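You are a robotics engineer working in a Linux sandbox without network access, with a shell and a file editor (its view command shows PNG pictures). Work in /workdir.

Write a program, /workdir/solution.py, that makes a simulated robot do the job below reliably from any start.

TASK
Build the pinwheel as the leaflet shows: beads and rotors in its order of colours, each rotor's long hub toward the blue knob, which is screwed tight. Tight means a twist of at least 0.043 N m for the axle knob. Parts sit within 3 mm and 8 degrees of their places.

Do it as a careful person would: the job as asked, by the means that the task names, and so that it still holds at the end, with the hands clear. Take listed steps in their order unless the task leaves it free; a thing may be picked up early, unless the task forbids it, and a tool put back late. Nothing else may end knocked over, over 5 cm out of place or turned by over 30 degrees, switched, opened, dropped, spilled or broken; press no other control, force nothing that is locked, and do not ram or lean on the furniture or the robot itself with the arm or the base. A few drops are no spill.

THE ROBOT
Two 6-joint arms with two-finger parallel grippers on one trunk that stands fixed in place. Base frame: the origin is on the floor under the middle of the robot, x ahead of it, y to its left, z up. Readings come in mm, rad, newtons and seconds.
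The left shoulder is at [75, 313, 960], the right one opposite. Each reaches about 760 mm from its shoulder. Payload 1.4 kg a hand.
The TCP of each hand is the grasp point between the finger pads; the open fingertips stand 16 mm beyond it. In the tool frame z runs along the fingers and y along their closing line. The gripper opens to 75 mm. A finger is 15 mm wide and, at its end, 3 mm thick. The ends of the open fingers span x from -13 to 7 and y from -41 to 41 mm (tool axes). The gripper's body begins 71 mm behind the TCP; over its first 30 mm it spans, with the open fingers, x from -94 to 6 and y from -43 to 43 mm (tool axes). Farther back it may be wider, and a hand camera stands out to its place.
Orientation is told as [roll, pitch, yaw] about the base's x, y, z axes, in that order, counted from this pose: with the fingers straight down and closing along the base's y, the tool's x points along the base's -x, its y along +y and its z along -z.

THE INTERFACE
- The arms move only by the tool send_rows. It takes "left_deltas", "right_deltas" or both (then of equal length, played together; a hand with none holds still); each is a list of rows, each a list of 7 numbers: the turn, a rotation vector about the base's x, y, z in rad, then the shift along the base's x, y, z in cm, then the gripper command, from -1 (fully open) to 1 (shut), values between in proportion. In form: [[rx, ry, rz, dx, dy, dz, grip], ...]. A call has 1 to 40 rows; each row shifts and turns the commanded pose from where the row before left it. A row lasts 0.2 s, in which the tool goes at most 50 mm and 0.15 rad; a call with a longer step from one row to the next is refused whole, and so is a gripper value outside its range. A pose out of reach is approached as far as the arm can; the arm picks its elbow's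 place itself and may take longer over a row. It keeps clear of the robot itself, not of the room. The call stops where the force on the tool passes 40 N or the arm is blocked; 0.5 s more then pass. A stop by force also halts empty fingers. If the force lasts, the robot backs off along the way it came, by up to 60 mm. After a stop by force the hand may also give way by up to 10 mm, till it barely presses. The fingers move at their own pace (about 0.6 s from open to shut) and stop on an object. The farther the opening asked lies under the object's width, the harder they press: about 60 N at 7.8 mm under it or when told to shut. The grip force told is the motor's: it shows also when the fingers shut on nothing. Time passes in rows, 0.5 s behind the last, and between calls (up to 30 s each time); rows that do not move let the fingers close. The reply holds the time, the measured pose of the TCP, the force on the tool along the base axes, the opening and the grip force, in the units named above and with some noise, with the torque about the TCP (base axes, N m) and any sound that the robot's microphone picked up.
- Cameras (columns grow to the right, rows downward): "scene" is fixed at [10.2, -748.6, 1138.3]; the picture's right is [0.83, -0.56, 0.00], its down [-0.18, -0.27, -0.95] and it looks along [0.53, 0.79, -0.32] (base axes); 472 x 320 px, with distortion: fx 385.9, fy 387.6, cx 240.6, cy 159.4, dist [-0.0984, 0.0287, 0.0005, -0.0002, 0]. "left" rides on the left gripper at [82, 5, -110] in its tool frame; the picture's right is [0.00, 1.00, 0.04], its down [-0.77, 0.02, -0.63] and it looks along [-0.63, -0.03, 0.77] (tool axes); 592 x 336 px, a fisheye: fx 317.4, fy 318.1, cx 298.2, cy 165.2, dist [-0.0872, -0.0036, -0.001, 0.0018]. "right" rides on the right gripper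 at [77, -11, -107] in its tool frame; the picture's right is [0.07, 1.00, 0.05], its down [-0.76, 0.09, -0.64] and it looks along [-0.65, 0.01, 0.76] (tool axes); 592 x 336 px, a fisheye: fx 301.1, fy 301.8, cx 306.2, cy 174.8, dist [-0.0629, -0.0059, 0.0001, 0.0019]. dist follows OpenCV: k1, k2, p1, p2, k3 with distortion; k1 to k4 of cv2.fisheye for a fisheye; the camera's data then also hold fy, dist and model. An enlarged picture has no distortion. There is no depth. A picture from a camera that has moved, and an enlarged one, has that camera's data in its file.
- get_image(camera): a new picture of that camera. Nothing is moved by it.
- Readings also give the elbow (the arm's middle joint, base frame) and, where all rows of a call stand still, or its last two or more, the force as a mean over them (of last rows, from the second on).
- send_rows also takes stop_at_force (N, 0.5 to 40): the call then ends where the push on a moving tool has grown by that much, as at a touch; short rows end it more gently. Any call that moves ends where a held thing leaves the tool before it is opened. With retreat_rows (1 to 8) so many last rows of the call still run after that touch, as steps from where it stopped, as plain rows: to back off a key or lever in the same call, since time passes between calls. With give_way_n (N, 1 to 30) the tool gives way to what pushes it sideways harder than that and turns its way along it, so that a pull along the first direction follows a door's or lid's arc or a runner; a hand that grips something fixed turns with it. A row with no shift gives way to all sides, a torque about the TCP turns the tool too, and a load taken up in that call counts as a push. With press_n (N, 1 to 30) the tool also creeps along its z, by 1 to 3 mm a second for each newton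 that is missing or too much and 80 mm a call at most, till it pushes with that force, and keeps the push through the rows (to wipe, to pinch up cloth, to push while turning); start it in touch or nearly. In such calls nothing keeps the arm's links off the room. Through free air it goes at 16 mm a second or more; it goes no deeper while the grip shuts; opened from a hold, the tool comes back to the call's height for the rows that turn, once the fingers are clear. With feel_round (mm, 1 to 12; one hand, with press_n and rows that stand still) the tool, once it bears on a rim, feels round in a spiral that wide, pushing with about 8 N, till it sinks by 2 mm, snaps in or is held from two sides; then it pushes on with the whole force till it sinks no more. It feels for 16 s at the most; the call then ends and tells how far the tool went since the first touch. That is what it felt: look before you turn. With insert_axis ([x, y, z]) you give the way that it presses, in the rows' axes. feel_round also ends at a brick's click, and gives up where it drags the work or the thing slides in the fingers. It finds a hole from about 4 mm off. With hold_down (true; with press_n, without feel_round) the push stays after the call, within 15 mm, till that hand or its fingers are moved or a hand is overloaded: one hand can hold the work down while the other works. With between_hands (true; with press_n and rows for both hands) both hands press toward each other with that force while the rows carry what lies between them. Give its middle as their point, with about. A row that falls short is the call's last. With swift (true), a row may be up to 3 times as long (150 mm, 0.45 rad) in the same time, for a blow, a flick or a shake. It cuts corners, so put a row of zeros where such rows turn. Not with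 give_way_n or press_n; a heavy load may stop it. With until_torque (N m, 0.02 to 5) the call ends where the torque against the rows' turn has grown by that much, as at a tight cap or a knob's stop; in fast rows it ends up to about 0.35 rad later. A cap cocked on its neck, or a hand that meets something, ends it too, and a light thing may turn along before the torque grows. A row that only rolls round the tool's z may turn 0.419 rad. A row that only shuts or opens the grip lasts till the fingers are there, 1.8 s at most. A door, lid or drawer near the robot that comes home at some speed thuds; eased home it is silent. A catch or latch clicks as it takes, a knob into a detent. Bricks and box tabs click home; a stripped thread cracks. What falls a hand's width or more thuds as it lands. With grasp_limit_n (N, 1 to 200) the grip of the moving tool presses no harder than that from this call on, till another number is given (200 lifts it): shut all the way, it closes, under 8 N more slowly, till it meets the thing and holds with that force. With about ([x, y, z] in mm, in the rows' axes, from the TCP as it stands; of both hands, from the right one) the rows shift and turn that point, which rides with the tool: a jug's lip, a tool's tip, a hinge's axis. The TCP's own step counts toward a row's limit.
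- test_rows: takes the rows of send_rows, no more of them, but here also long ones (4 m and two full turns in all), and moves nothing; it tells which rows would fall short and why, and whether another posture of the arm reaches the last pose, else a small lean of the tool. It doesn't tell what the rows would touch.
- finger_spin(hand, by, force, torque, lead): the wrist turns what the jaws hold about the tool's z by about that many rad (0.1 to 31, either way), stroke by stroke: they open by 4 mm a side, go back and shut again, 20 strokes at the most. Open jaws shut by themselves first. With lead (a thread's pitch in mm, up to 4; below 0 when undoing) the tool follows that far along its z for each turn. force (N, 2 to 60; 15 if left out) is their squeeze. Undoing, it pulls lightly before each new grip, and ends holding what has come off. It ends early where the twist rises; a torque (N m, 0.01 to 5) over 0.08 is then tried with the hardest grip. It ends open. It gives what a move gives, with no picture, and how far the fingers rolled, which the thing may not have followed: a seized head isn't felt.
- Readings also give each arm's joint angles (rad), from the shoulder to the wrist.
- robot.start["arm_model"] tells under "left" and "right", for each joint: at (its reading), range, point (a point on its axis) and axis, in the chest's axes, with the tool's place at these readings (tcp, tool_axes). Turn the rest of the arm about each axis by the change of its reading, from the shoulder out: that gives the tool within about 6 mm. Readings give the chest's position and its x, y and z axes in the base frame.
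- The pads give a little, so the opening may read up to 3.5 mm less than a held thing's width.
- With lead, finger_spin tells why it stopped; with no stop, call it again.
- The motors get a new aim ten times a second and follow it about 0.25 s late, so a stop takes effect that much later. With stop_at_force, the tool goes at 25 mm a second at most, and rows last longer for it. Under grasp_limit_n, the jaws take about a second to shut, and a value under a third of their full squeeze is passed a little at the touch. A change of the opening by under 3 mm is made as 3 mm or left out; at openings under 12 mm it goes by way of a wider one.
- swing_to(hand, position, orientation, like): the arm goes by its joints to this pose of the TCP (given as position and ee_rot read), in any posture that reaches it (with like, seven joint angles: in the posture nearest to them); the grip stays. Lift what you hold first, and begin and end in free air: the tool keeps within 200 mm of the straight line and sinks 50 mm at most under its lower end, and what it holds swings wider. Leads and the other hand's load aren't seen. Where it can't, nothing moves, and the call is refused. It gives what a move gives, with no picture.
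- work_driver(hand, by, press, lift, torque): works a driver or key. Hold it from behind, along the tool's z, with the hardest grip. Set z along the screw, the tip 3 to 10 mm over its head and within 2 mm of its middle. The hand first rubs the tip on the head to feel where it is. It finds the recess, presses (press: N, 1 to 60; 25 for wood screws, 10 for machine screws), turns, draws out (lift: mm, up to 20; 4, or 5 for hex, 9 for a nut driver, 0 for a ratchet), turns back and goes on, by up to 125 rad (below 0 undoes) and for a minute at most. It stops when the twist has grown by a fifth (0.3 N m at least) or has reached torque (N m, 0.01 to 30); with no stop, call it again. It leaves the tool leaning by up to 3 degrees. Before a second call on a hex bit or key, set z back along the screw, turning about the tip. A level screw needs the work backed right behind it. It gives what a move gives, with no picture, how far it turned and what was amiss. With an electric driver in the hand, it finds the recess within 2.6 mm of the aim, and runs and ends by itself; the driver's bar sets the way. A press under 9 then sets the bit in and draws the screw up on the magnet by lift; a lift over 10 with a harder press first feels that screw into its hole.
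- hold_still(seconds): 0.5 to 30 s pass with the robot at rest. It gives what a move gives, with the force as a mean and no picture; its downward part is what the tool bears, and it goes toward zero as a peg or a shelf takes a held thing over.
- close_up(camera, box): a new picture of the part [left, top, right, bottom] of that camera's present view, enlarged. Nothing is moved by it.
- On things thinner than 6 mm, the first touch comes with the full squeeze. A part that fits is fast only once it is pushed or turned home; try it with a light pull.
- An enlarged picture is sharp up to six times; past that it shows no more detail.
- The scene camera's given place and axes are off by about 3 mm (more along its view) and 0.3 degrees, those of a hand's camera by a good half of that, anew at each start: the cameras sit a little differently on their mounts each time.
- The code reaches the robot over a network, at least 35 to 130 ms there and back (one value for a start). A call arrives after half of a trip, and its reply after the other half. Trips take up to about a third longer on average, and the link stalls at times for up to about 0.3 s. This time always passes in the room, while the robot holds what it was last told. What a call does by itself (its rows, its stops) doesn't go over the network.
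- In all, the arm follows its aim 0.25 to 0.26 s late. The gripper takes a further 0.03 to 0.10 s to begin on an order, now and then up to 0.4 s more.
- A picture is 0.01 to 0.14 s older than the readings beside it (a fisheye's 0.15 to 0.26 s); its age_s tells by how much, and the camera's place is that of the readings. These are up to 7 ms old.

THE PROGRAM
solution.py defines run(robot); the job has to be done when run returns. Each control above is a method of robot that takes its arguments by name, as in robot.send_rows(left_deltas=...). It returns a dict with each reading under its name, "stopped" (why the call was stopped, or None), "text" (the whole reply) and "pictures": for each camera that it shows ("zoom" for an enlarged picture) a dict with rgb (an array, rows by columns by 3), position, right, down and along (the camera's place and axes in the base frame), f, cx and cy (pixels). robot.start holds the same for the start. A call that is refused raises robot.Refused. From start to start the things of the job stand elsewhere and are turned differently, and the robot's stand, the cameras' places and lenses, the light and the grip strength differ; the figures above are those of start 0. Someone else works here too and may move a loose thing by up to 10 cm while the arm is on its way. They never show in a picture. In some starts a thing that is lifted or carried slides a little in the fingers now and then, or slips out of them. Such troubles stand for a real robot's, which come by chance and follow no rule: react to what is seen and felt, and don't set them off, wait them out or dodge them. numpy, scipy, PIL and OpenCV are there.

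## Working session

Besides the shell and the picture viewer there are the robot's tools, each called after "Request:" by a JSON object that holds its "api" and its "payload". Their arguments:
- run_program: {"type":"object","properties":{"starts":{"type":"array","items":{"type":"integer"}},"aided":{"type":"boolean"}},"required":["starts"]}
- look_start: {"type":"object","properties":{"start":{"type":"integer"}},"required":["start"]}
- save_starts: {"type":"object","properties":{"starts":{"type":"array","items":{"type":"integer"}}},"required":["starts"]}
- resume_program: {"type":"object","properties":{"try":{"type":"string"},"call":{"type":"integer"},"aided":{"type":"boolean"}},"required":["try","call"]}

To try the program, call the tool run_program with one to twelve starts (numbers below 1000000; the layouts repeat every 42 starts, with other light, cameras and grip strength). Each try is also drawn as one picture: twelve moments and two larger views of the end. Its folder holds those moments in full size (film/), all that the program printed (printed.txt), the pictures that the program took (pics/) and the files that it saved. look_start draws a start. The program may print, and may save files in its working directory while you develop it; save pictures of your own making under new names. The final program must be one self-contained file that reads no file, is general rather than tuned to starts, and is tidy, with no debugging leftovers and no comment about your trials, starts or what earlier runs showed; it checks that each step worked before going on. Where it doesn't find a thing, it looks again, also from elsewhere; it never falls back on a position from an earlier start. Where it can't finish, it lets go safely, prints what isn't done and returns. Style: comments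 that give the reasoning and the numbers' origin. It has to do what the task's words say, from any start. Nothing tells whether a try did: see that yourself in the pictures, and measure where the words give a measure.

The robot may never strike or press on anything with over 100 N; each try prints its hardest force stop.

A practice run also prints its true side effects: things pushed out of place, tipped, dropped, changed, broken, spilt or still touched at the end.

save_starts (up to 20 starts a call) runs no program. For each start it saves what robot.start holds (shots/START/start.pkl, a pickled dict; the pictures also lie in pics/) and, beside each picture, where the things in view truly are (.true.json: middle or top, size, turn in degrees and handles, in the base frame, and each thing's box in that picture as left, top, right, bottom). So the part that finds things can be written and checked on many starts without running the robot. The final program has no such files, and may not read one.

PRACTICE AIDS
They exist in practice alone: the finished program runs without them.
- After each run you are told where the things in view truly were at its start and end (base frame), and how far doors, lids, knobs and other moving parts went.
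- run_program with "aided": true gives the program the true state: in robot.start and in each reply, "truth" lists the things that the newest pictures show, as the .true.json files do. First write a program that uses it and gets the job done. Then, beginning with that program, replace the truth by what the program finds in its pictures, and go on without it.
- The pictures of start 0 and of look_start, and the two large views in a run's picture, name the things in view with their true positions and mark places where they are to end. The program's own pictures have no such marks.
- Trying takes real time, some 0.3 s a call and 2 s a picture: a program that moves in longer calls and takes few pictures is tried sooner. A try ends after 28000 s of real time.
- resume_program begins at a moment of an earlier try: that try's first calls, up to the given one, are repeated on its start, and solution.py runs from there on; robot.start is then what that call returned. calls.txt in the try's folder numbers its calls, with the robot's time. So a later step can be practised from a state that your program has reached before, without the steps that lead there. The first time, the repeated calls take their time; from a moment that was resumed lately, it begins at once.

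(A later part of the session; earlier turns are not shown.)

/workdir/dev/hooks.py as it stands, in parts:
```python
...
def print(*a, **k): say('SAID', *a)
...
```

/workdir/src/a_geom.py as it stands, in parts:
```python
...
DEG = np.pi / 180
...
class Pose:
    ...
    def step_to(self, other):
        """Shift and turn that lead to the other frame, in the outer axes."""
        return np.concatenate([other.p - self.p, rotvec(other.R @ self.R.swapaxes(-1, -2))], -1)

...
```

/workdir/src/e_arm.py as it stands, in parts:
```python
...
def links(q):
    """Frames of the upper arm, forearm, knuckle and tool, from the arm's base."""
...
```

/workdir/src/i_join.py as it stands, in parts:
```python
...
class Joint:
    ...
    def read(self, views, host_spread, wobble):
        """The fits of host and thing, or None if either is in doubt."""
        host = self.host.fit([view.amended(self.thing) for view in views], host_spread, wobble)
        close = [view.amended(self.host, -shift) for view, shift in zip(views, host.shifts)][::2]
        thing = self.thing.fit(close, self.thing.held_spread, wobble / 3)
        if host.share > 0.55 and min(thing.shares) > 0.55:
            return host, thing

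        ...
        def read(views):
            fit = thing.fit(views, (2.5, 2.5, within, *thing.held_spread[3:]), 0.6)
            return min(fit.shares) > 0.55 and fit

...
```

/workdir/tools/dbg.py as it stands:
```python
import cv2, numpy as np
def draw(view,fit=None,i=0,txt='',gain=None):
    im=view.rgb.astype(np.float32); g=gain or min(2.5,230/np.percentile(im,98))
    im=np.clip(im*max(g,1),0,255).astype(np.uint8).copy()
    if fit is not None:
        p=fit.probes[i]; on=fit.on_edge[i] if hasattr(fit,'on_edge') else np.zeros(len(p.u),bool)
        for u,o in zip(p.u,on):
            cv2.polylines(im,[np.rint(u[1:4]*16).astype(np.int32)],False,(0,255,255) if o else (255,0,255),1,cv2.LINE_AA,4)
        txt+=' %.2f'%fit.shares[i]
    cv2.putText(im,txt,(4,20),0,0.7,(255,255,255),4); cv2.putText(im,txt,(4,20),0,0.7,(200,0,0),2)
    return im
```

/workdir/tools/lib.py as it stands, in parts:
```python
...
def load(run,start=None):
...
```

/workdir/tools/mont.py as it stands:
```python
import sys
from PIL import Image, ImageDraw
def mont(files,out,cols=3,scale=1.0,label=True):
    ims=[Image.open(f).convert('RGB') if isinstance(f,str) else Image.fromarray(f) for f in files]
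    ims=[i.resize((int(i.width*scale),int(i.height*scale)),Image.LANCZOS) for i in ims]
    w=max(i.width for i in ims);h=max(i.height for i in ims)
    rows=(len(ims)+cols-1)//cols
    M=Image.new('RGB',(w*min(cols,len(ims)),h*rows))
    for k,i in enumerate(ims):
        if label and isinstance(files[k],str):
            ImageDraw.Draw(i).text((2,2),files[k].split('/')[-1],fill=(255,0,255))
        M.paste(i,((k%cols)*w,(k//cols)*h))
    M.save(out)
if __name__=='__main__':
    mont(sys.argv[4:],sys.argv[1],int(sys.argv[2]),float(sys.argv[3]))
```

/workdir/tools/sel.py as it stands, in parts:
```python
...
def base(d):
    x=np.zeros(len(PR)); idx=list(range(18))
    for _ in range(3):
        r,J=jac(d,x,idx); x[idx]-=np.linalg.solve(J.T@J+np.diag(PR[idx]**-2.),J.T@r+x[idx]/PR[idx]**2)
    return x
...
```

Request:
{"api": "run_program", "payload": {"starts": [1,3,5,11], "aided": true}}

```text
start 1: the program ran to its end; ended at 627 s after 319 calls; force stops 0; side effects: pinwheel bead white is still touched; picture: runs/041_start1/film.png
truly, at the start (base frame, mm): pinwheel foot middle [411.0, -30.0, 757.0], turned -44.0 degrees; square stick middle [382.0, 133.0, 757.0], turned 93.0 degrees; axle block middle [382.0, 176.0, 762.0], turned -76.0 degrees; pinwheel rotor middle [527.0, -226.0, 760.0], turned 8.0 degrees; large bead middle [407.0, 261.0, 761.0], turned -143.0 degrees; pinwheel rotor middle [446.0, -392.0, 760.0], turned -55.0 degrees; large bead middle [283.0, 374.0, 756.0], turned 47.0 degrees; pinwheel rotor middle [361.0, -264.0, 760.0], turned -94.0 degrees; large bead middle [277.0, 292.0, 761.0], turned 120.0 degrees; axle spacer middle [209.0, 195.0, 746.0], turned 92.0 degrees; axle spacer middle [350.0, 224.0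, 751.0], turned 178.0 degrees; axle knob middle [514.0, -351.0, 754.0], turned -178.0 degrees; stick parts tray middle [369.0, 200.0, 752.0], turned -76.0 degrees; rotor tray middle [486.0, -308.0, 749.0], turned -79.0 degrees; pinwheel leaflet middle [713.0, 53.0, 874.0], turned -73.0 degrees
truly, at the end (base frame, mm): pinwheel foot middle [411.0, -30.0, 757.0], turned -44.0 degrees; square stick middle [411.0, -30.0, 842.0], turned 46.0 degrees; axle block middle [382.0, 176.0, 762.0], turned -76.0 degrees; pinwheel rotor middle [527.0, -226.0, 760.0], turned 8.0 degrees; large bead middle [407.0, 261.0, 761.0], turned -143.0 degrees; pinwheel rotor middle [446.0, -392.0, 760.0], turned -55.0 degrees; large bead middle [411.0, -32.0, 959.0], turned -106.0 degrees; pinwheel rotor middle [361.0, -264.0, 760.0], turned -94.0 degrees; large bead middle [411.0, -30.0, 788.0], turned 145.0 degrees; axle spacer middle [209.0, 195.0, 746.0], turned 92.0 degrees; axle spacer middle [350.0, 224.0, 751.0], turned 178.0 degrees; axle knob middle [514.0, -351.0, 754.0], turned -178.0 degrees; rotor tray middle [486.0, -308.0, 749.0], turned -79.0 degrees; stick parts tray middle [369.0, 200.0, 752.0], turned -76.0 degrees; pinwheel leaflet middle [713.0, 53.0, 874.0], turned -73.0 degrees
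[319  626] SAID <run_path>.Trouble: the white bead isn't seen at the wooden stick

start 3: the program ran to its end; ended at 900 s after 413 calls; force stops 0; side effects: pinwheel orange is still touched; picture: runs/041_start3/film.png
truly, at the start (base frame, mm): pinwheel foot middle [527.0, -79.0, 762.0], turned -138.0 degrees; square stick middle [484.0, 90.0, 765.0], turned -75.0 degrees; axle block middle [452.0, 151.0, 768.0], turned -109.0 degrees; pinwheel rotor middle [591.0, -259.0, 764.0], turned -129.0 degrees; large bead middle [580.0, 345.0, 761.0], turned 14.0 degrees; pinwheel rotor middle [509.0, -399.0, 764.0], turned -56.0 degrees; large bead middle [445.0, 261.0, 766.0], turned 139.0 degrees; pinwheel rotor middle [451.0, -252.0, 764.0], turned 21.0 degrees; large bead middle [359.0, 352.0, 761.0], turned 72.0 degrees; axle spacer middle [336.0, 220.0, 756.0], turned -6.0 degrees; axle spacer middle [369.0, 117.0, 756.0], turned 68.0 degrees; axle knob middle [594.0, -391.0, 758.0], turned -38.0 degrees; stick parts tray middle [452.0, 178.0, 757.0], turned -70.0 degrees; rotor tray middle [555.0, -328.0, 754.0], turned -80.0 degrees
truly, at the end (base frame, mm): pinwheel foot middle [528.0, -79.0, 762.0], turned -138.0 degrees; square stick middle [527.0, -78.0, 843.0], turned 42.0 degrees; axle block middle [493.0, -39.0, 928.0], turned -138.0 degrees; pinwheel rotor middle [438.0, 25.0, 924.0], turned 45.0 degrees; large bead middle [527.0, -78.0, 848.0], turned -37.0 degrees; pinwheel rotor middle [509.0, -399.0, 764.0], turned -56.0 degrees; large bead middle [527.0, -78.0, 819.0], turned 111.0 degrees; pinwheel rotor middle [451.0, -252.0, 764.0], turned 21.0 degrees; large bead middle [527.0, -78.0, 791.0], turned 82.0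 degrees; axle spacer middle [514.0, -63.0, 932.0], turned -142.0 degrees; axle knob middle [594.0, -391.0, 758.0], turned -38.0 degrees; stick parts tray middle [452.0, 178.0, 757.0], turned -70.0 degrees; pinwheel leaflet middle [805.0, 35.0, 879.0], turned -70.0 degrees; rotor tray middle [555.0, -328.0, 754.0], turned -80.0 degrees
[413  900] SAID <run_path>.Trouble: the orange rotor isn't seen at the brown block

start 5: the program ran to its end; ended at 486 s after 206 calls; force stops 0; side effects: pinwheel stick is still touched; picture: runs/041_start5/film.png
truly, at the start (base frame, mm): pinwheel foot middle [485.0, 85.0, 751.0], turned -21.0 degrees; square stick middle [477.0, 258.0, 753.0], turned -81.0 degrees; axle block middle [476.0, 310.0, 755.0], turned -80.0 degrees; pinwheel rotor middle [562.0, -120.0, 754.0], turned -2.0 degrees; large bead middle [541.0, 414.0, 755.0], turned -31.0 degrees; pinwheel rotor middle [446.0, -262.0, 754.0], turned -19.0 degrees; large bead middle [348.0, 496.0, 750.0], turned 144.0 degrees; pinwheel rotor middle [414.0, -131.0, 754.0], turned -108.0 degrees; large bead middle [428.0, 506.0, 750.0], turned 77.0 degrees; axle spacer middle [383.0, 347.0, 745.0], turned -131.0 degrees; axle spacer middle [395.0, 279.0, 745.0], turned -42.0 degrees; axle knob middle [745.0, -259.0, 743.0], turned -21.0 degrees; stick parts tray middle [465.0, 334.0, 746.0], turned -80.0 degrees; rotor tray middle [537.0, -202.0, 744.0], turned -76.0 degrees
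truly, at the end (base frame, mm): pinwheel foot middle [485.0, 85.0, 751.0], turned -21.0 degrees; square stick middle [472.0, 90.0, 864.0], turned 71.0 degrees; axle block middle [477.0, 310.0, 755.0], turned -79.0 degrees; pinwheel rotor middle [562.0, -120.0, 754.0], turned -2.0 degrees; large bead middle [542.0, 414.0, 755.0], turned -31.0 degrees; pinwheel rotor middle [446.0, -262.0, 754.0], turned -19.0 degrees; large bead middle [348.0, 496.0, 750.0], turned 144.0 degrees; pinwheel rotor middle [414.0, -131.0, 754.0], turned -108.0 degrees; large bead middle [483.0, 523.0, 750.0], turned 80.0 degrees; axle spacer middle [384.0, 347.0, 745.0], turned -131.0 degrees; axle spacer middle [395.0, 279.0, 745.0], turned -42.0 degrees; axle knob middle [745.0, -259.0, 743.0], turned -21.0 degrees; rotor tray middle [537.0, -202.0, 744.0], turned -76.0 degrees; stick parts tray middle [466.0, 334.0, 746.0], turned -80.0 degrees; pinwheel leaflet middle [801.0, 216.0, 869.0], turned -86.0 degrees
[206  485] SAID <run_path>.Trouble: the wooden stick isn't seen at the brown foot

start 11: the program ran to its end; ended at 1056 s after 490 calls; force stops 0; side effects: pinwheel white is still touched; picture: runs/041_start11/film.png
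truly, at the start (base frame, mm): pinwheel foot middle [475.0, -106.0, 753.0], turned 62.0 degrees; square stick middle [427.0, 45.0, 752.0], turned -78.0 degrees; axle block middle [422.0, 93.0, 756.0], turned 84.0 degrees; pinwheel rotor middle [481.0, -330.0, 755.0], turned 16.0 degrees; large bead middle [535.0, 228.0, 757.0], turned -148.0 degrees; pinwheel rotor middle [397.0, -480.0, 755.0], turned 44.0 degrees; large bead middle [351.0, 294.0, 752.0], turned 135.0 degrees; pinwheel rotor middle [357.0, -355.0, 756.0], turned 112.0 degrees; large bead middle [259.0, 211.0, 752.0], turned -11.0 degrees; axle spacer middle [327.0, 61.0, 746.0], turned 151.0 degrees; axle spacer middle [394.0, 173.0, 746.0], turned 175.0 degrees; axle knob middle [477.0, -443.0, 749.0], turned 154.0 degrees; stick parts tray middle [435.0, 122.0, 747.0], turned -90.0 degrees; rotor tray middle [463.0, -397.0, 745.0], turned -84.0 degrees; pinwheel leaflet middle [750.0, -107.0, 870.0], turned -92.0 degrees
truly, at the end (base frame, mm): pinwheel foot middle [475.0, -106.0, 753.0], turned 62.0 degrees; square stick middle [474.0, -105.0, 836.0], turned 62.0 degrees; axle block middle [427.0, -80.0, 924.0], turned -118.0 degrees; pinwheel rotor middle [443.0, -88.0, 927.0], turned -116.0 degrees; large bead middle [475.0, -105.0, 841.0], turned 106.0 degrees; pinwheel rotor middle [354.0, -37.0, 925.0], turned -120.0 degrees; large bead middle [475.0, -105.0, 812.0], turned 157.0 degrees; pinwheel rotor middle [357.0, -355.0, 756.0], turned 112.0 degrees; large bead middle [476.0, -106.0, 783.0], turned -26.0 degrees; axle spacer middle [328.0, 61.0, 746.0], turned 151.0 degrees; axle spacer middle [458.0, -96.0, 928.0], turned -119.0 degrees; axle knob middle [477.0, -443.0,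 749.0], turned 154.0 degrees; stick parts tray middle [436.0, 122.0, 747.0], turned -90.0 degrees; pinwheel leaflet middle [750.0, -107.0, 870.0], turned -92.0 degrees; rotor tray middle [463.0, -397.0, 745.0], turned -84.0 degrees
[376  806] SAID the yellow spacer isn't where it was; looking for it
[490 1056] SAID <run_path>.Trouble: the white rotor isn't seen at the brown block
```

```bash
cd /workdir; for s in 1 3 5 11; do echo == $s; grep -v -E "^ |Traceback|CHECKP" runs/041_start$s/log.txt | cut -c1-200 | sed 's/  */ /g'; ls runs/041_start$s/f0*.jpg | tail -16 | xargs -n1 basename | tr '\n' ' '; done
```

```text
== 1
[ 61 150] calibrated 1.0220
[138 320] [None, 'green', 'white', 'orange', 'brown', 'yellow', 'orange', 'white', 'green', 'yellow', 'blue']
[147 335] picked wooden stick left [ 11.3 0. 118.9] [-1. 0. -0.2] w 10.9 11.8 cost 1.5
[155 353] measured host [ 0.3 0.1 -0.5] [-0. -0. 0.] grasp [ 0.3 -1.9 -0.9] [-0.9 0.2 -0.7]
[163 360] glance [-0.4 1.6 -0. ] believed [-1.5 0.5 -2.1]
[163 360] stir
[166 368] glance [ 0.3 1.7 -0. ] believed [-3.5 0.3 -1.5]
[175 377] glance [0.4 1.5 0.3] believed [-3.3 0.6 -1.1]
[175 377] stir
[178 385] glance [0.3 2.2 0.2] believed [-3.8 0.8 -0.6]
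[186 396] measured host [ 0.2 0.3 -0. ] [ 0. -0. 0.1] grasp [ 0.3 1. -3.6] [-0.2 1.5 -0.3]
[195 405] glance [ 0.1 -0. -1. ] believed [-2.5 0.6 -1.7]
[195 405] stir
[198 413] glance [-0.9 0.5 -0.2] believed [-4.1 0.1 -0.7]
[207 422] glance [ 0.1 -0. 1.2] believed [-2.7 -0.1 0.2]
[207 422] stir
[210 430] glance [-1.3 0.4 -0. ] believed [-4.3 0.2 -0.2]
[218 441] measured host [-0.5 0.1 0.3] [ 0. -0.1 0. ] grasp [ 1.2 0.1 -5.8] [-0.1 2.5 0.1]
[227 451] glance [-0.4 0.3 -0.9] believed [-1.5 -0.3 -1.7]
[227 451] stir
[230 459] glance [ 0.6 -0.4 -1.3] believed [-3.7 -1.2 -1.4]
[252 485] push 2:74.7 3:74.9 4:74.7 5:75.0 6:74.4 7:73.5 8:73.1 9:72.1 10:68.8 10:65.5 10:63.0 10:61.0 10:59.5 11:57.4 11:56.6 12:53.7 12:48.2 12:47.2 13:47.2 14:46.9 0:50.3
[258 499] inspected wooden stick True [ 0.6 1.3 -24.5] want 24.2
[266 517] picked green bead left [-5.6 0. 23. ] [ 0.5 0. -0.9] w 30.8 33.5 cost 1.6
[274 535] measured host [ 1.7 -0.2 -0.3] [ 0. 0.1 -1. ] grasp [ 1.3 -0.6 -0.5] [-0. 0.1 0. ]
[282 543] glance [-0.9 -0.6 -2.8] believed [ 0.7 0.4 -3.5]
[285 546] glance [ -0.3 -1.5 -15.9] believed [ 1.7 -0.5 -16.1]
[293 570] inspected green bead True [ -0.4 0.5 -161.8] want 163.1
[302 588] picked white bead left [-5.4 0. 23.5] [ 0.5 0. -0.9] w 32.4 33.5 cost 1.4
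<run_path>.Trouble: the white bead isn't seen at the wooden stick

[319 626] SAID <run_path>.Trouble: the white bead isn't seen at the wooden stick
f0295_Bead.jpg f0306_Bead.jpg f0306_Stick.jpg f0307_Stick.jpg f0309_Bead.jpg f0309_Stick.jpg f0310_Stick.jpg f0312_Bead.jpg f0312_Stick.jpg f0313_Stick.jpg f0315_Bead.jpg f0315_Stick.jpg f0316_Stick.jpg f0318_Bead.jpg f0318_Stick.jpg f0319_Stick.jpg == 3
[ 59 153] calibrated 0.9803
[ 87 226] find white bead False 6 [314. 234. 752.]
[157 386] [None, 'green', 'white', 'orange', 'brown', 'yellow', 'orange', 'white', 'green', 'yellow', 'blue']
[169 409] picked wooden stick right [12.5 -0. 93.6] [-0.8 0. -0.6] w 10.2 11.3 cost 1.8
[177 433] measured host [ 0.8 0.1 -0.6] [ 0.1 -0. 0.1] grasp [-4.6 -3.1 1.3] [ 1.8 -0. -0.5]
[186 443] glance [-2.3 0.1 -1.1] believed [-0.8 -0.2 -1.5]
[186 443] stir
[189 452] glance [-1.6 -1.3 -1.9] believed [-0.1 -1.4 -3.1]
[203 473] push 2:69.6 2:68.9 3:67.8 4:65.0 4:63.0 4:61.3 4:59.4 4:55.6 4:53.3 4:52.9 5:53.2 6:53.1 0:52.8
[209 484] inspected wooden stick True [ -1.2 0.4 -23. ] want 23.2
[219 506] picked green bead left [-8.7 -0. 22.5] [ 0.7 0. -0.7] w 30.4 32.2 cost 2.8
[227 524] measured host [-0.8 1.5 -0.2] [0. 0.2 2.6] grasp [0.7 1.1 0.8] [-0.2 -0.1 0.2]
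[236 533] glance [ 0.5 -1.6 -3.8] believed [-1.2 -0.7 -4. ]
[239 537] glance [ 0.7 -1.6 -16.8] believed [ -1.9 -1. -16. ]
[247 566] inspected green bead True [ -1.5 -0. -156. ] want 156.4
[255 583] picked white bead left [-9.1 0. 22.9] [ 0.7 -0. -0.7] w 29.4 32.2 cost 2.8
[269 613] measured host [-0.2 -0.2 0.4] [-0.2 -0.4 -2.3] grasp [ 0. -0.2 0.2] [ 0.6 -0.5 -0.6]
[278 623] glance [-1.3 -1.9 -1.8] believed [-0.2 0.3 -2.6]
[281 627] glance [ -0.4 -0.1 -15.9] believed [ 0.4 0.6 -16.3]
[289 652] inspected white bead True [ -0.7 -1.5 -126.9] want 128.0
[297 667] picked orange bead left [-8.9 -0. 22.4] [ 0.7 -0. -0.7] w 30.1 32.2 cost 2.7
[305 684] measured host [-0.4 0.9 -0.5] [-0.1 0.1 -1.7] grasp [ 0.4 -0.2 1.6] [-0.2 -0.4 0.2]
[314 694] glance [ 1. -1.1 -2.4] believed [-0.8 -0. -3.2]
[317 698] glance [ 0.2 1. -14.8] believed [ 0.5 0.2 -15.3]
[325 722] inspected orange bead True [ -0. -1.9 -97. ] want 99.6
[333 738] picked brown block left [ 8.8 0. 22.8] [-0.7 -0. -0.7] w 23.6 24.6 cost 2.2
[341 756] measured host [ 0.2 -0.7 -0.3] [0. 0.2 3.2] grasp [1.1 0.5 0.5] [-0.2 -1.1 0.6]
[350 766] glance [ 0.4 0.1 -2.5] believed [ 0.1 0.5 -3.8]
[359 782] push 2:23.2 2:20.2 2:18.2 2:16.4 2:15.2 3:14.4 4:14.5 0:15.0
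[365 795] inspected brown block True [ 1.3 0.5 -16.1] want 17.6
[375 812] picked yellow spacer left [ 2.8 -0. 18.8] [-0.2 0. -1. ] w 13.9 15.1 cost 1.3
[383 831] measured host [ 1.3 0.8 -1.1] [ 0.1 -0.1 -0.2] grasp [ 1. 1.7 -1.1] [-0.4 -1.4 -0.1]
[392 841] glance [ 0.2 -0.3 -4.2] believed [ 0.7 0.6 -3.9]
[395 845] glance [ -0.5 -0.3 -15. ] believed [ -0. 1.4 -15.5]
[403 870] inspected yellow spacer True [ -1.5 -0.7 -99. ] want 99.6
[411 888] picked orange rotor right [-6.9 0. 29.2] [ 0.6 0. -0.8] w 17.7 18.9 cost 1.7
<run_path>.Trouble: the orange rotor isn't seen at the brown block

[413 900] SAID <run_path>.Trouble: the orange rotor isn't seen at the brown block
f0367_Spacer.jpg f0379_Block.jpg f0379_Spacer.jpg f0380_Block.jpg f0382_Block.jpg f0382_Spacer.jpg f0383_Block.jpg f0391_Block.jpg f0391_Spacer.jpg f0392_Block.jpg f0394_Block.jpg f0394_Spacer.jpg f0395_Block.jpg f0401_Spacer.jpg f0403_Spacer.jpg f0406_Rotor.jpg == 5
[ 61 159] calibrated 0.9853
[ 83 210] find green bead False 4 [442. 499.3 734.6]
[ 98 245] TEXT the left forearm leant on something, up to 13 N
[100 249] TEXT the left forearm leant on something, up to 13 N
[103 253] find brown block False 12 [442. 295.3 739.6]
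[168 403] [None, 'green', 'white', 'orange', 'brown', 'yellow', 'orange', 'white', 'green', 'yellow', 'blue']
[176 418] picked wooden stick left [11.8 0. 79.8] [-0.9 0. 0.3] w 10.5 11.3 cost 1.1
[189 449] picked wooden stick left [11.7 0. 91.8] [-0.9 -0. -0.4] w 10.5 11.3 cost 1.2
<run_path>.Trouble: the wooden stick isn't seen at the brown foot

[206 485] SAID <run_path>.Trouble: the wooden stick isn't seen at the brown foot
f0182_Stick.jpg f0193_Foot.jpg f0193_Stick.jpg f0194_Foot.jpg f0196_Foot.jpg f0196_Stick.jpg f0197_Foot.jpg f0199_Foot.jpg f0199_Stick.jpg f0200_Foot.jpg f0202_Foot.jpg f0202_Stick.jpg f0203_Foot.jpg f0205_Foot.jpg f0205_Stick.jpg f0206_Foot.jpg == 11
[ 60 156] calibrated 1.0078
[ 98 240] find brown block True 8 [375.9 97.4 742.6]
[135 321] find orange rotor True 6 [ 486.7 -330.2 741.9]
[143 340] [None, 'green', 'white', 'orange', 'brown', 'yellow', 'orange', 'white', 'green', 'yellow', 'blue']
[151 358] picked wooden stick right [10.1 0. 95.5] [-0.7 0. -0.7] w 10.4 11.6 cost 2.5
[159 380] measured host [-0.1 0.2 -0.2] [ 0. -0. -0.1] grasp [ 0.7 -0. -1.5] [-0.7 -1.4 0.7]
[168 389] glance [-1.9 1.1 -2.4] believed [-1. -0.1 -2. ]
[182 407] push 2:64.2 2:63.5 3:62.1 4:59.8 4:56.5 4:53.1 4:49.6 4:45.8 4:44.0 4:43.8 5:43.8 6:43.6 0:43.5
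[188 418] inspected wooden stick True [ -0.1 -0.4 -23.9] want 23.9
[197 433] picked green bead right [-4.5 -0. 24.5] [ 0.5 -0. -0.9] w 31.8 33.1 cost 1.4
[205 449] measured host [ 1.3 0.8 -0.4] [-0.3 0.1 1.8] grasp [ 0.2 -1.8 0.1] [ 0. 0.2 -0. ]
[214 458] glance [-1.2 -0.1 -5.3] believed [-0.1 -0.1 -4.4]
[217 462] glance [ 0.7 -0.3 -15.8] believed [ 1.5 -1.4 -14.9]
[225 486] inspected green bead True [ -0.3 -0.4 -160.3] want 160.8
[233 504] picked white bead left [-7.1 -0. 23.5] [ 0.7 0. -0.7] w 30.8 33.1 cost 2.4
[244 528] measured host [-0.7 -0.1 -0.3] [ 0.1 0.5 -0.5] grasp [-0.8 -1.1 0.7] [-0.4 -0.7 0.4]
[253 536] glance [ 0. 2.1 -3.4] believed [ 1.2 1.3 -2.6]
[256 540] glance [ -0. 1.2 -16.1] believed [ 0.5 1.4 -16.5]
[264 566] inspected white bead True [ 1.4 -0.1 -130.6] want 131.6
[272 585] picked orange bead left [-7.8 0. 23.4] [ 0.7 -0. -0.8] w 30.6 33.1 cost 5.7
[280 604] measured host [ 0.8 -0.5 0.1] [0.2 0.1 0.4] grasp [-1.5 -0.3 0.4] [-0.1 -0.3 0.1]
[288 612] glance [-0. -0.7 -4.4] believed [ 0.8 0.2 -4. ]
[291 616] glance [ 0.9 1.7 -17.8] believed [ 0.9 1.5 -16.6]
[299 639] inspected orange bead True [ -2. -0.7 -101.8] want 102.4
[311 658] picked brown block left [-1.7 0. 25.4] [ 0.4 -0. -0.9] w 24.5 25.3 cost 1.0
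[323 688] picked brown block right [ 5.3 -0. 23.9] [-0.5 0. -0.9] w 24.5 25.3 cost 1.6
[338 730] measured host [ 0.3 0.7 -0.4] [-0.1 -0.4 0.4] grasp [-2.4 0.6 1.9] [-2.3 -7.8 0.5]
[347 742] glance [ 4.6 0.8 -1.1] believed [ 0.6 0.8 -2. ]
[347 742] stir
[356 762] glance [ 0.3 -0.4 -2.2] believed [-1.1 -1.4 -2.8]
[367 782] push 2:20.1 2:18.0 2:16.3 2:14.6 2:13.4 3:10.0 3:9.0 4:9.0 5:9.5 0:10.0
[373 794] inspected brown block True [ 1.9 -1.3 -17.2] want 18.1
[376 806] SAID the yellow spacer isn't where it was; looking for it
[397 844] picked yellow spacer left [ 2.2 0. 17.6] [-0.2 0. -1. ] w 14.5 15.5 cost 1.3
[405 862] measured host [-0.6 -0. -0. ] [-0.4 0.9 -0.1] grasp [ 0.6 -0.1 -1.4] [0.1 0.3 0. ]
[414 871] glance [ 0.9 -3. -2.7] believed [ 1. -0.1 -2.7]
[417 874] glance [ -0.7 -3. -10.5] believed [ 0.3 -0.6 -15.2]
[417 874] stir
[420 882] glance [ -0.5 -0.9 -15.5] believed [ -1.3 -0.7 -15.4]
[443 942] inspected yellow spacer True [ -0.7 1.1 -103.1] want 102.1
[450 955] picked orange rotor right [-4.7 -0. 30.2] [ 0.5 0. -0.9] w 18.4 19.5 cost 1.2
[459 979] measured host [ 0.8 -0.9 0.1] [ 1. -0.6 -0.2] grasp [-0.2 -0.6 -0.1] [-0. 0.1 0. ]
[468 987] glance [-0.8 0.2 -3.3] believed [-1.7 0.2 -3.3]
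[471 992] glance [ -0.9 -0.2 -15.9] believed [ -0.5 1. -15.2]
[479 1022] inspected orange rotor True [ 1.2 0.3 -93.5] want 93.3
[487 1040] picked white rotor right [-5. 0. 30.4] [ 0.5 0. -0.9] w 18.0 19.5 cost 1.2
<run_path>.Trouble: the white rotor isn't seen at the brown block

[490 1056] SAID <run_path>.Trouble: the white rotor isn't seen at the brown block
f0445_Rotor.jpg f0455_Block.jpg f0455_Rotor.jpg f0456_Block.jpg f0458_Block.jpg f0458_Rotor.jpg f0459_Block.jpg f0467_Block.jpg f0467_Rotor.jpg f0468_Block.jpg f0470_Block.jpg f0470_Rotor.jpg f0471_Block.jpg f0477_Rotor.jpg f0479_Rotor.jpg f0481_Rotor.jpg 
```

```bash
cd /workdir && python tools/mont.py /tmp/a.png 5 .5 runs/041_start1/f03{06,09,12,15,18}_Bead.jpg runs/041_start1/f03{07,10,13,16,19}_Stick.jpg runs/041_start5/f0{193,196,199,202,205}_Stick.jpg; python - <<'E'
exec(open('/workdir/tools/lib.py').read())
room,V,L=load('041_start5')
for w in L['wrench']:
    if 94<w[0]<103: a=room.left; print(w[0],w[1],(w[4]/DEG).round(),((w[3]-w[4])/DEG).round(1),[a.base(l.p).round() for l in links(w[4])[1:]])
for a in room.arms: print((a.stand.step_to(a.base)*[1,1,1,57,57,57]),a.offset/DEG)
print(ls:=sorted(os.listdir('runs/041_start5/film')))
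E
```

```text
96 left [ 1. 52. 69. 60.  6. 31.] [-0.  -0.6  0.6  0.1 -0.8  0.4] [array([ 279.,  301., 1128.]), array([ 521.,  303., 1057.]), array([481., 345., 821.])]
98 left [63. 43. 86. 62. -7. 37.] [ 1.2 -0.3  0.3 -0.8 -0.4  0.4] [array([ 141.,  476., 1158.]), array([ 246.,  682., 1057.]), array([208., 617., 824.])]
100 left [-3. 51. 69. 56.  7. 42.] [ 0.   0.1 -0.  -0.2  0.6  0.5] [array([ 277.,  287., 1130.]), array([ 519.,  276., 1061.]), array([506., 328., 824.])]
102 left [-28.  55.  72.  63.  41.  43.] [ 0.   0.5 -0.5  0.7  1.1  0.2] [array([ 262.,  188., 1113.]), array([ 467.,   81., 1011.]), array([472., 230., 843.])]
[-5.1   0.29  1.53  0.48 -0.77 -0.1 ] [ 0.    0.02  0.22 -5.05 -2.   -1.44]
[ 4.32  0.59 -1.74 -0.01 -0.56 -0.39] [ 0.    0.15 -0.3  -0.56 -1.16 -1.72]
['00_0s.png', '01_28s.png', '02_47s.png', '03_73s.png', '04_97s.png', '05_132s.png', '06_159s.png', '07_210s.png', '08_249s.png', '09_319s.png', '10_384s.png', '11_486s.png']
```

View /tmp/a.png

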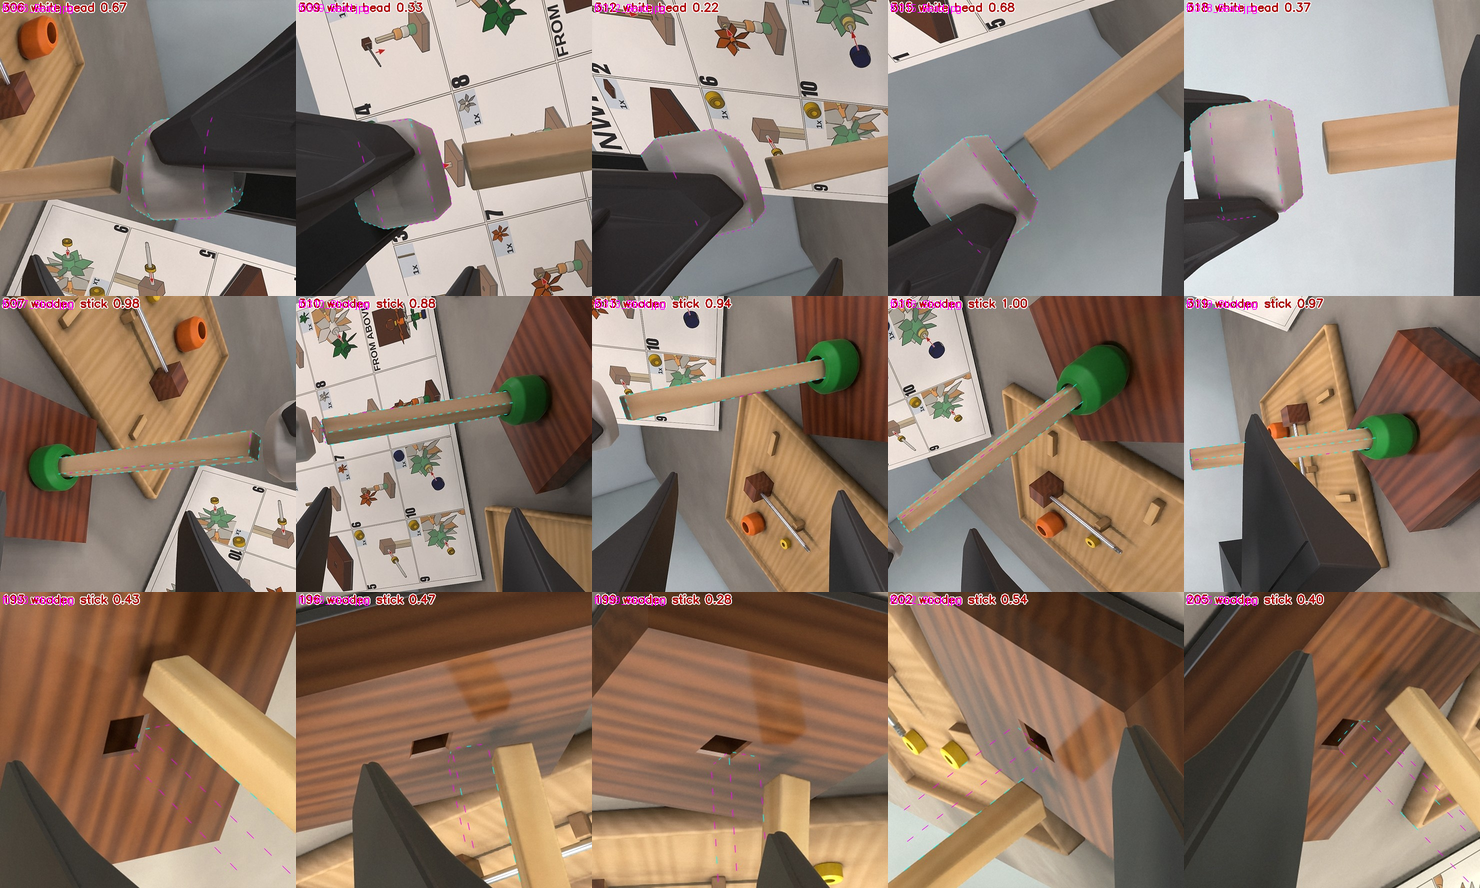

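```bash
cd /workdir && wc -l src/*.py dev/*.py tools/*.py && cat src/a_geom.py src/b_view.py
```

```text
   164 src/a_geom.py
   114 src/b_view.py
   128 src/c_fit.py
   353 src/d_things.py
   261 src/e_arm.py
   153 src/f_room.py
   141 src/g_calibrate.py
   144 src/h_handle.py
   254 src/i_join.py
   138 src/j_survey.py
    63 src/k_build.py
    43 dev/aid.py
    12 dev/e0.py
    35 dev/e1.py
    56 dev/e2.py
    65 dev/e3.py
    16 dev/e4.py
    61 dev/e5.py
    36 dev/e6.py
    17 dev/e7.py
    22 dev/e8.py
     9 dev/e9.py
    52 dev/full.py
    79 dev/hooks.py
    16 dev/j1.py
    12 dev/j2.py
    26 dev/s1.py
     8 tools/build.py
    36 tools/cal1.py
    40 tools/cal2.py
    27 tools/cal3.py
     9 tools/cal4.py
    19 tools/cal5.py
    15 tools/cam.py
    11 tools/dbg.py
     4 tools/ed.py
    32 tools/kin.py
    38 tools/lib.py
    15 tools/mont.py
    11 tools/plot.py
    45 tools/sel.py
     7 tools/truth.py
  2787 total
import copy
import itertools
import time

import cv2
import numpy as np
from scipy import ndimage
from scipy.optimize import least_squares
from scipy.spatial import ConvexHull
from scipy.spatial.transform import Rotation

X, Y, Z = np.eye(3)
DEG = np.pi / 180
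RANDOM = np.random.default_rng(0)


class Trouble(Exception):
    """A step didn't work; the message says which."""


class NoWay(Trouble):
    """The planners found nothing."""


class Lost(Trouble):
    """The part isn't where it was believed to be."""


# ---------------------------------------------------------------- geometry
# Lengths are in mm and angles in rad. Most functions also take stacks of their arguments,
# so that the planners can weigh thousands of poses at once.

def norm(v):
    return np.linalg.norm(v, axis=-1)


def unit(v):
    return v / (norm(v)[..., None] + 1e-12)


def dot(a, b):
    return (a * b).sum(-1)


def rot(axis, angle=1.0):
    vector = np.asarray(axis, float) * np.asarray(angle)[..., None]
    if vector.ndim == 1:
        return cv2.Rodrigues(vector)[0]
    return Rotation.from_rotvec(vector.reshape(-1, 3)).as_matrix().reshape(vector.shape + (3,))


def rotvec(matrix):
    return Rotation.from_matrix(matrix.reshape(-1, 3, 3)).as_rotvec().reshape(matrix.shape[:-1])


def turned(matrix, v):
    return (matrix @ np.asarray(v, float)[..., None])[..., 0]


def angle_between(a, b):
    return np.arctan2(norm(np.cross(a, b)), dot(a, b))


def turn_onto(a, b):
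    """The smallest turn that takes direction a into direction b."""
    return rot(unit(np.cross(a, b)), angle_between(a, b))


def heading(v):
    return np.arctan2(v[..., 1], v[..., 0])


def direction(azimuth, elevation=0.0):
    azimuth, elevation = np.broadcast_arrays(azimuth, elevation)
    return np.stack([np.cos(azimuth) * np.cos(elevation), np.sin(azimuth) * np.cos(elevation), np.sin(elevation)], -1)


def wrap(angle, period=2 * np.pi):
    return (angle + period / 2) % period - period / 2


def corners(low, high):
    return np.array(list(itertools.product(*zip(low, high))), float)


class Pose:
    """A frame: its axes (columns of R) and its origin p."""

    def __init__(self, R=np.eye(3), p=(0, 0, 0)):
        stack = np.broadcast_shapes(np.shape(R)[:-2], np.shape(p)[:-1])
        self.R = np.array(np.broadcast_to(R, stack + (3, 3)), float)
        self.p = np.array(np.broadcast_to(p, stack + (3,)), float)

    def __matmul__(self, other):
        return Pose(self.R @ other.R, turned(self.R, other.p) + self.p)

    def __call__(self, points):
        if np.ndim(points) == 1:
            return turned(self.R, points) + self.p
        return np.asarray(points, float) @ self.R.swapaxes(-1, -2) + self.p[..., None, :]

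    def __getitem__(self, i):
        return Pose(self.R[i], self.p[i])

    x = property(lambda self: self.R[..., 0])
    y = property(lambda self: self.R[..., 1])
    z = property(lambda self: self.R[..., 2])

    def inv(self):
        back = self.R.swapaxes(-1, -2)
        return Pose(back, -turned(back, self.p))

    def shifted(self, by):
        return Pose(self.R, self.p + by)

    def nudged(self, d):
        """Shifted by d[:3] and turned by d[3:6], both in its own axes."""
        d = np.asarray(d, float)
        return self @ Pose(rot(d[..., 3:6]), d[..., :3])

    def step_to(self, other):
        """Shift and turn that lead to the other frame, in the outer axes."""
        return np.concatenate([other.p - self.p, rotvec(other.R @ self.R.swapaxes(-1, -2))], -1)

    def stepped(self, d):
        return Pose(rot(d[..., 3:6]) @ self.R, self.p + d[..., :3])


# A solid is a convex body, kept as the planes that bound it.

def hull(points):
    return np.unique(ConvexHull(points).equations.round(4), axis=0)


def drum(radius, low, high):
    """The corners of an eight-sided prism round an upright cylinder."""
    rim = direction(np.arange(8) * 45 * DEG) * radius / np.cos(22.5 * DEG)
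    return np.vstack([rim + low * Z, rim + high * Z])


class Solids:
    def __init__(self, solids):
        self.planes = np.concatenate(solids).astype(np.float32)
        self.first = np.cumsum([0] + [len(s) for s in solids[:-1]])
        self.parts = [slice(i, i + len(s)) for i, s in zip(self.first, solids)]

    def heights(self, points):
        return self.planes[:, :3] @ points.reshape(-1, 3).T.astype(np.float32) + self.planes[:, 3:]

    def distance(self, points):
        """From the nearest solid; off a solid's corners it comes out a little short."""
        h = self.heights(points)
        return np.min([h[part].max(0) for part in self.parts], 0).reshape(points.shape[:-1])

    def hide(self, eye, points):
        """Whether the line of sight passes right through a solid before it gets to the point, or
        ends deep in one: solids are drawn generously, and may take in a neighbour's edge."""
        eye, points = np.broadcast_arrays(eye, points)
        a, b = self.heights(eye), self.heights(points)
        t = a / np.where(a == b, -1e-6, a - b)
        enters = np.maximum.reduceat(np.where(a > b, t, 0), self.first)
        leaves = np.minimum.reduceat(np.where(a > b, 1, t), self.first)
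        deep = np.maximum.reduceat(b, self.first) < -3
        return ((enters < leaves) & (leaves > 0) & (leaves < 1) | deep).any(0).reshape(points.shape[:-1])


# ---------------------------------------------------------------- pictures

class View:
    """A picture with its lens and the place that we believe it was taken from."""

    def __init__(self, picture):
        self.rgb = picture["rgb"]
        self.image = self.rgb.astype(np.float32)
        self.size = np.array(self.rgb.shape[1::-1])
        self.f = np.array([picture["f"], picture.get("fy", picture["f"])])
        self.centre = np.array([picture["cx"], picture["cy"]])
        self.lens, self.dist = picture.get("model"), picture.get("dist")
        axes = np.array([picture["right"], picture["down"], picture["along"]]).T
        self.told = Pose(Rotation.from_matrix(axes).as_matrix(), picture["position"])
        self.pose = self.told
        self.screens = []   # solids that are known to stand in the way

    def bend(self, c):
        """Points in the camera's axes to distorted, normalised picture coordinates."""
        k = self.dist
        if self.lens == "fisheye":
            r = np.hypot(c[..., 0], c[..., 1]) + 1e-9
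            t = np.arctan2(r, c[..., 2])
            s = np.minimum(t, 1.4) ** 2     # the polynomial means nothing beyond the lens's rim
            return c[..., :2] * (t * (1 + s * (k[0] + s * (k[1] + s * (k[2] + s * k[3])))) / r)[..., None]
        u = c[..., :2] / np.maximum(c[..., 2:], 1e-3)
        if self.lens == "radial":           # the tangential terms stay under 0.3 px
            s = np.minimum((u ** 2).sum(-1, keepdims=True), 1.0)
            u = u * (1 + s * (k[0] + s * (k[1] + s * k[4])))
        return u

    def project(self, points, pose=None):
        return self.bend((pose or self.pose).inv()(points)) * self.f + self.centre

    def rays(self, pixels):
        want = (np.asarray(pixels, float) - self.centre) / self.f
        r = np.linalg.norm(want, axis=-1, keepdims=True) + 1e-9
        t = np.linspace(0, 1.4, 400)
        t = np.interp(r, self.bend(np.c_[np.sin(t), 0 * t, np.cos(t)])[:, 0], t)
        return np.concatenate([want / r * np.sin(t), np.cos(t)], -1) @ self.pose.R.T

    def on_plane(self, pixels, point, normal=Z):
        d = self.rays(pixels)
        return self.pose.p + d * ((point - self.pose.p) @ normal / (d @ normal))[..., None]

    def amended(self, screen, shift=0.0):
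        """A copy with one more thing in the way, and its place corrected."""
        view = copy.copy(self)
        view.pose, view.screens = self.pose.shifted(shift), self.screens + (screen.solids() if screen else [])
        return view

    def hidden(self, points):
        return Solids(self.screens).hide(self.pose.p, points) if self.screens else np.zeros(points.shape[:-1], bool)

    def inside(self, pixels, margin=0):
        return ((pixels >= margin) & (pixels <= self.size - 1 - margin)).all(-1)

    def sample(self, pixels, image=None):
        image = self.image if image is None else image
        flat = pixels.reshape(-1, pixels.shape[-2], 2).astype(np.float32)
        out = cv2.remap(image, flat, None, cv2.INTER_LINEAR, borderMode=cv2.BORDER_REPLICATE)
        return out.reshape(pixels.shape[:-1] + image.shape[2:])


def colour_axes(rgb):
    """Brightness, red over green and green over blue, as logarithms: shade and colour cast
    then only add a constant, and drop out of differences."""
    c = np.log(rgb + 12.0)
    return np.stack([c.mean(-1), c[..., 0] - c[..., 1], c[..., 1] - c[..., 2]], -1)


class Map:
    """A part of the table, as some views show it."""

    def __init__(self, views, low, high, step):
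        x, y = np.meshgrid(np.arange(low[0], high[0], step), np.arange(low[1], high[1], step), indexing="ij")
        self.views, self.grid, self.step, self.levels = views, np.stack([x, y, 0 * x], -1), step, {}

    def level(self, height):
        """The views laid flat onto that level and blended, the steepest counting most; NaN where none shows it."""
        if height not in self.levels:
            points = self.grid + height * Z
            colour, total = np.zeros(points.shape), np.zeros(points.shape[:2])
            for view in self.views:
                pixels, sight = view.project(points), unit(points - view.pose.p)
                known = view.inside(pixels, 2) & (sight @ view.pose.z > 0.55) & (sight[..., 2] < -0.4)
                known[known] = ~view.hidden(points[known])
                change = colour_axes(view.sample(pixels)) - colour
                if (known & (total > 0)).any():     # each picture has its own exposure and colour cast
                    change -= np.median(change[known & (total > 0)], 0)
                weight = np.minimum(ndimage.distance_transform_edt(known) * self.step / 30, 1) ** 2 * sight[..., 2] ** 10
                total += weight
                colour += change * (weight / (total + 1e-12))[..., None]
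            self.levels[height] = np.where(total[..., None] > 0, colour, np.nan)
        return self.levels[height]

    def matches(self, marks, turns, floor):
        """Scores (1 at most) and poses on the floor at which the marks are seen, best first. A mark
        is (inner, outer, cue): pairs of points on one level whose colours differ as the cue says."""
        scores = np.zeros((len(turns), *self.grid.shape[:2]), np.float32)
        for inner, outer, cue in marks:
            pad = int(norm(np.vstack([inner, outer])).max() / self.step) + 1
            value = np.float32(self.level(3 * round((floor + inner[0, 2]) / 3)) @ unit(np.array(cue, float)))
            shifted = np.lib.stride_tricks.sliding_window_view(np.pad(value, pad, constant_values=np.nan), value.shape)
            for score, turn in zip(scores, turns):
                i, o = (np.rint(turned(rot(Z, turn), p) / self.step).astype(int).T + pad for p in (inner, outer))
                change = np.nan_to_num(shifted[i[0], i[1]] - shifted[o[0], o[1]])
                score += (change / (np.abs(change) + 0.12)).sum(0) / sum(len(mark[0]) for mark in marks)
        best = scores.max(0)
        top = best == ndimage.maximum_filter(best, int(22 / self.step) | 1)
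        found = zip(best[top], np.asarray(turns)[scores.argmax(0)[top]], self.grid[top] + floor * Z)
        return [(score, Pose(rot(Z, turn), place)) for score, turn, place in sorted(found, key=lambda f: -f[0])[:8]]
```

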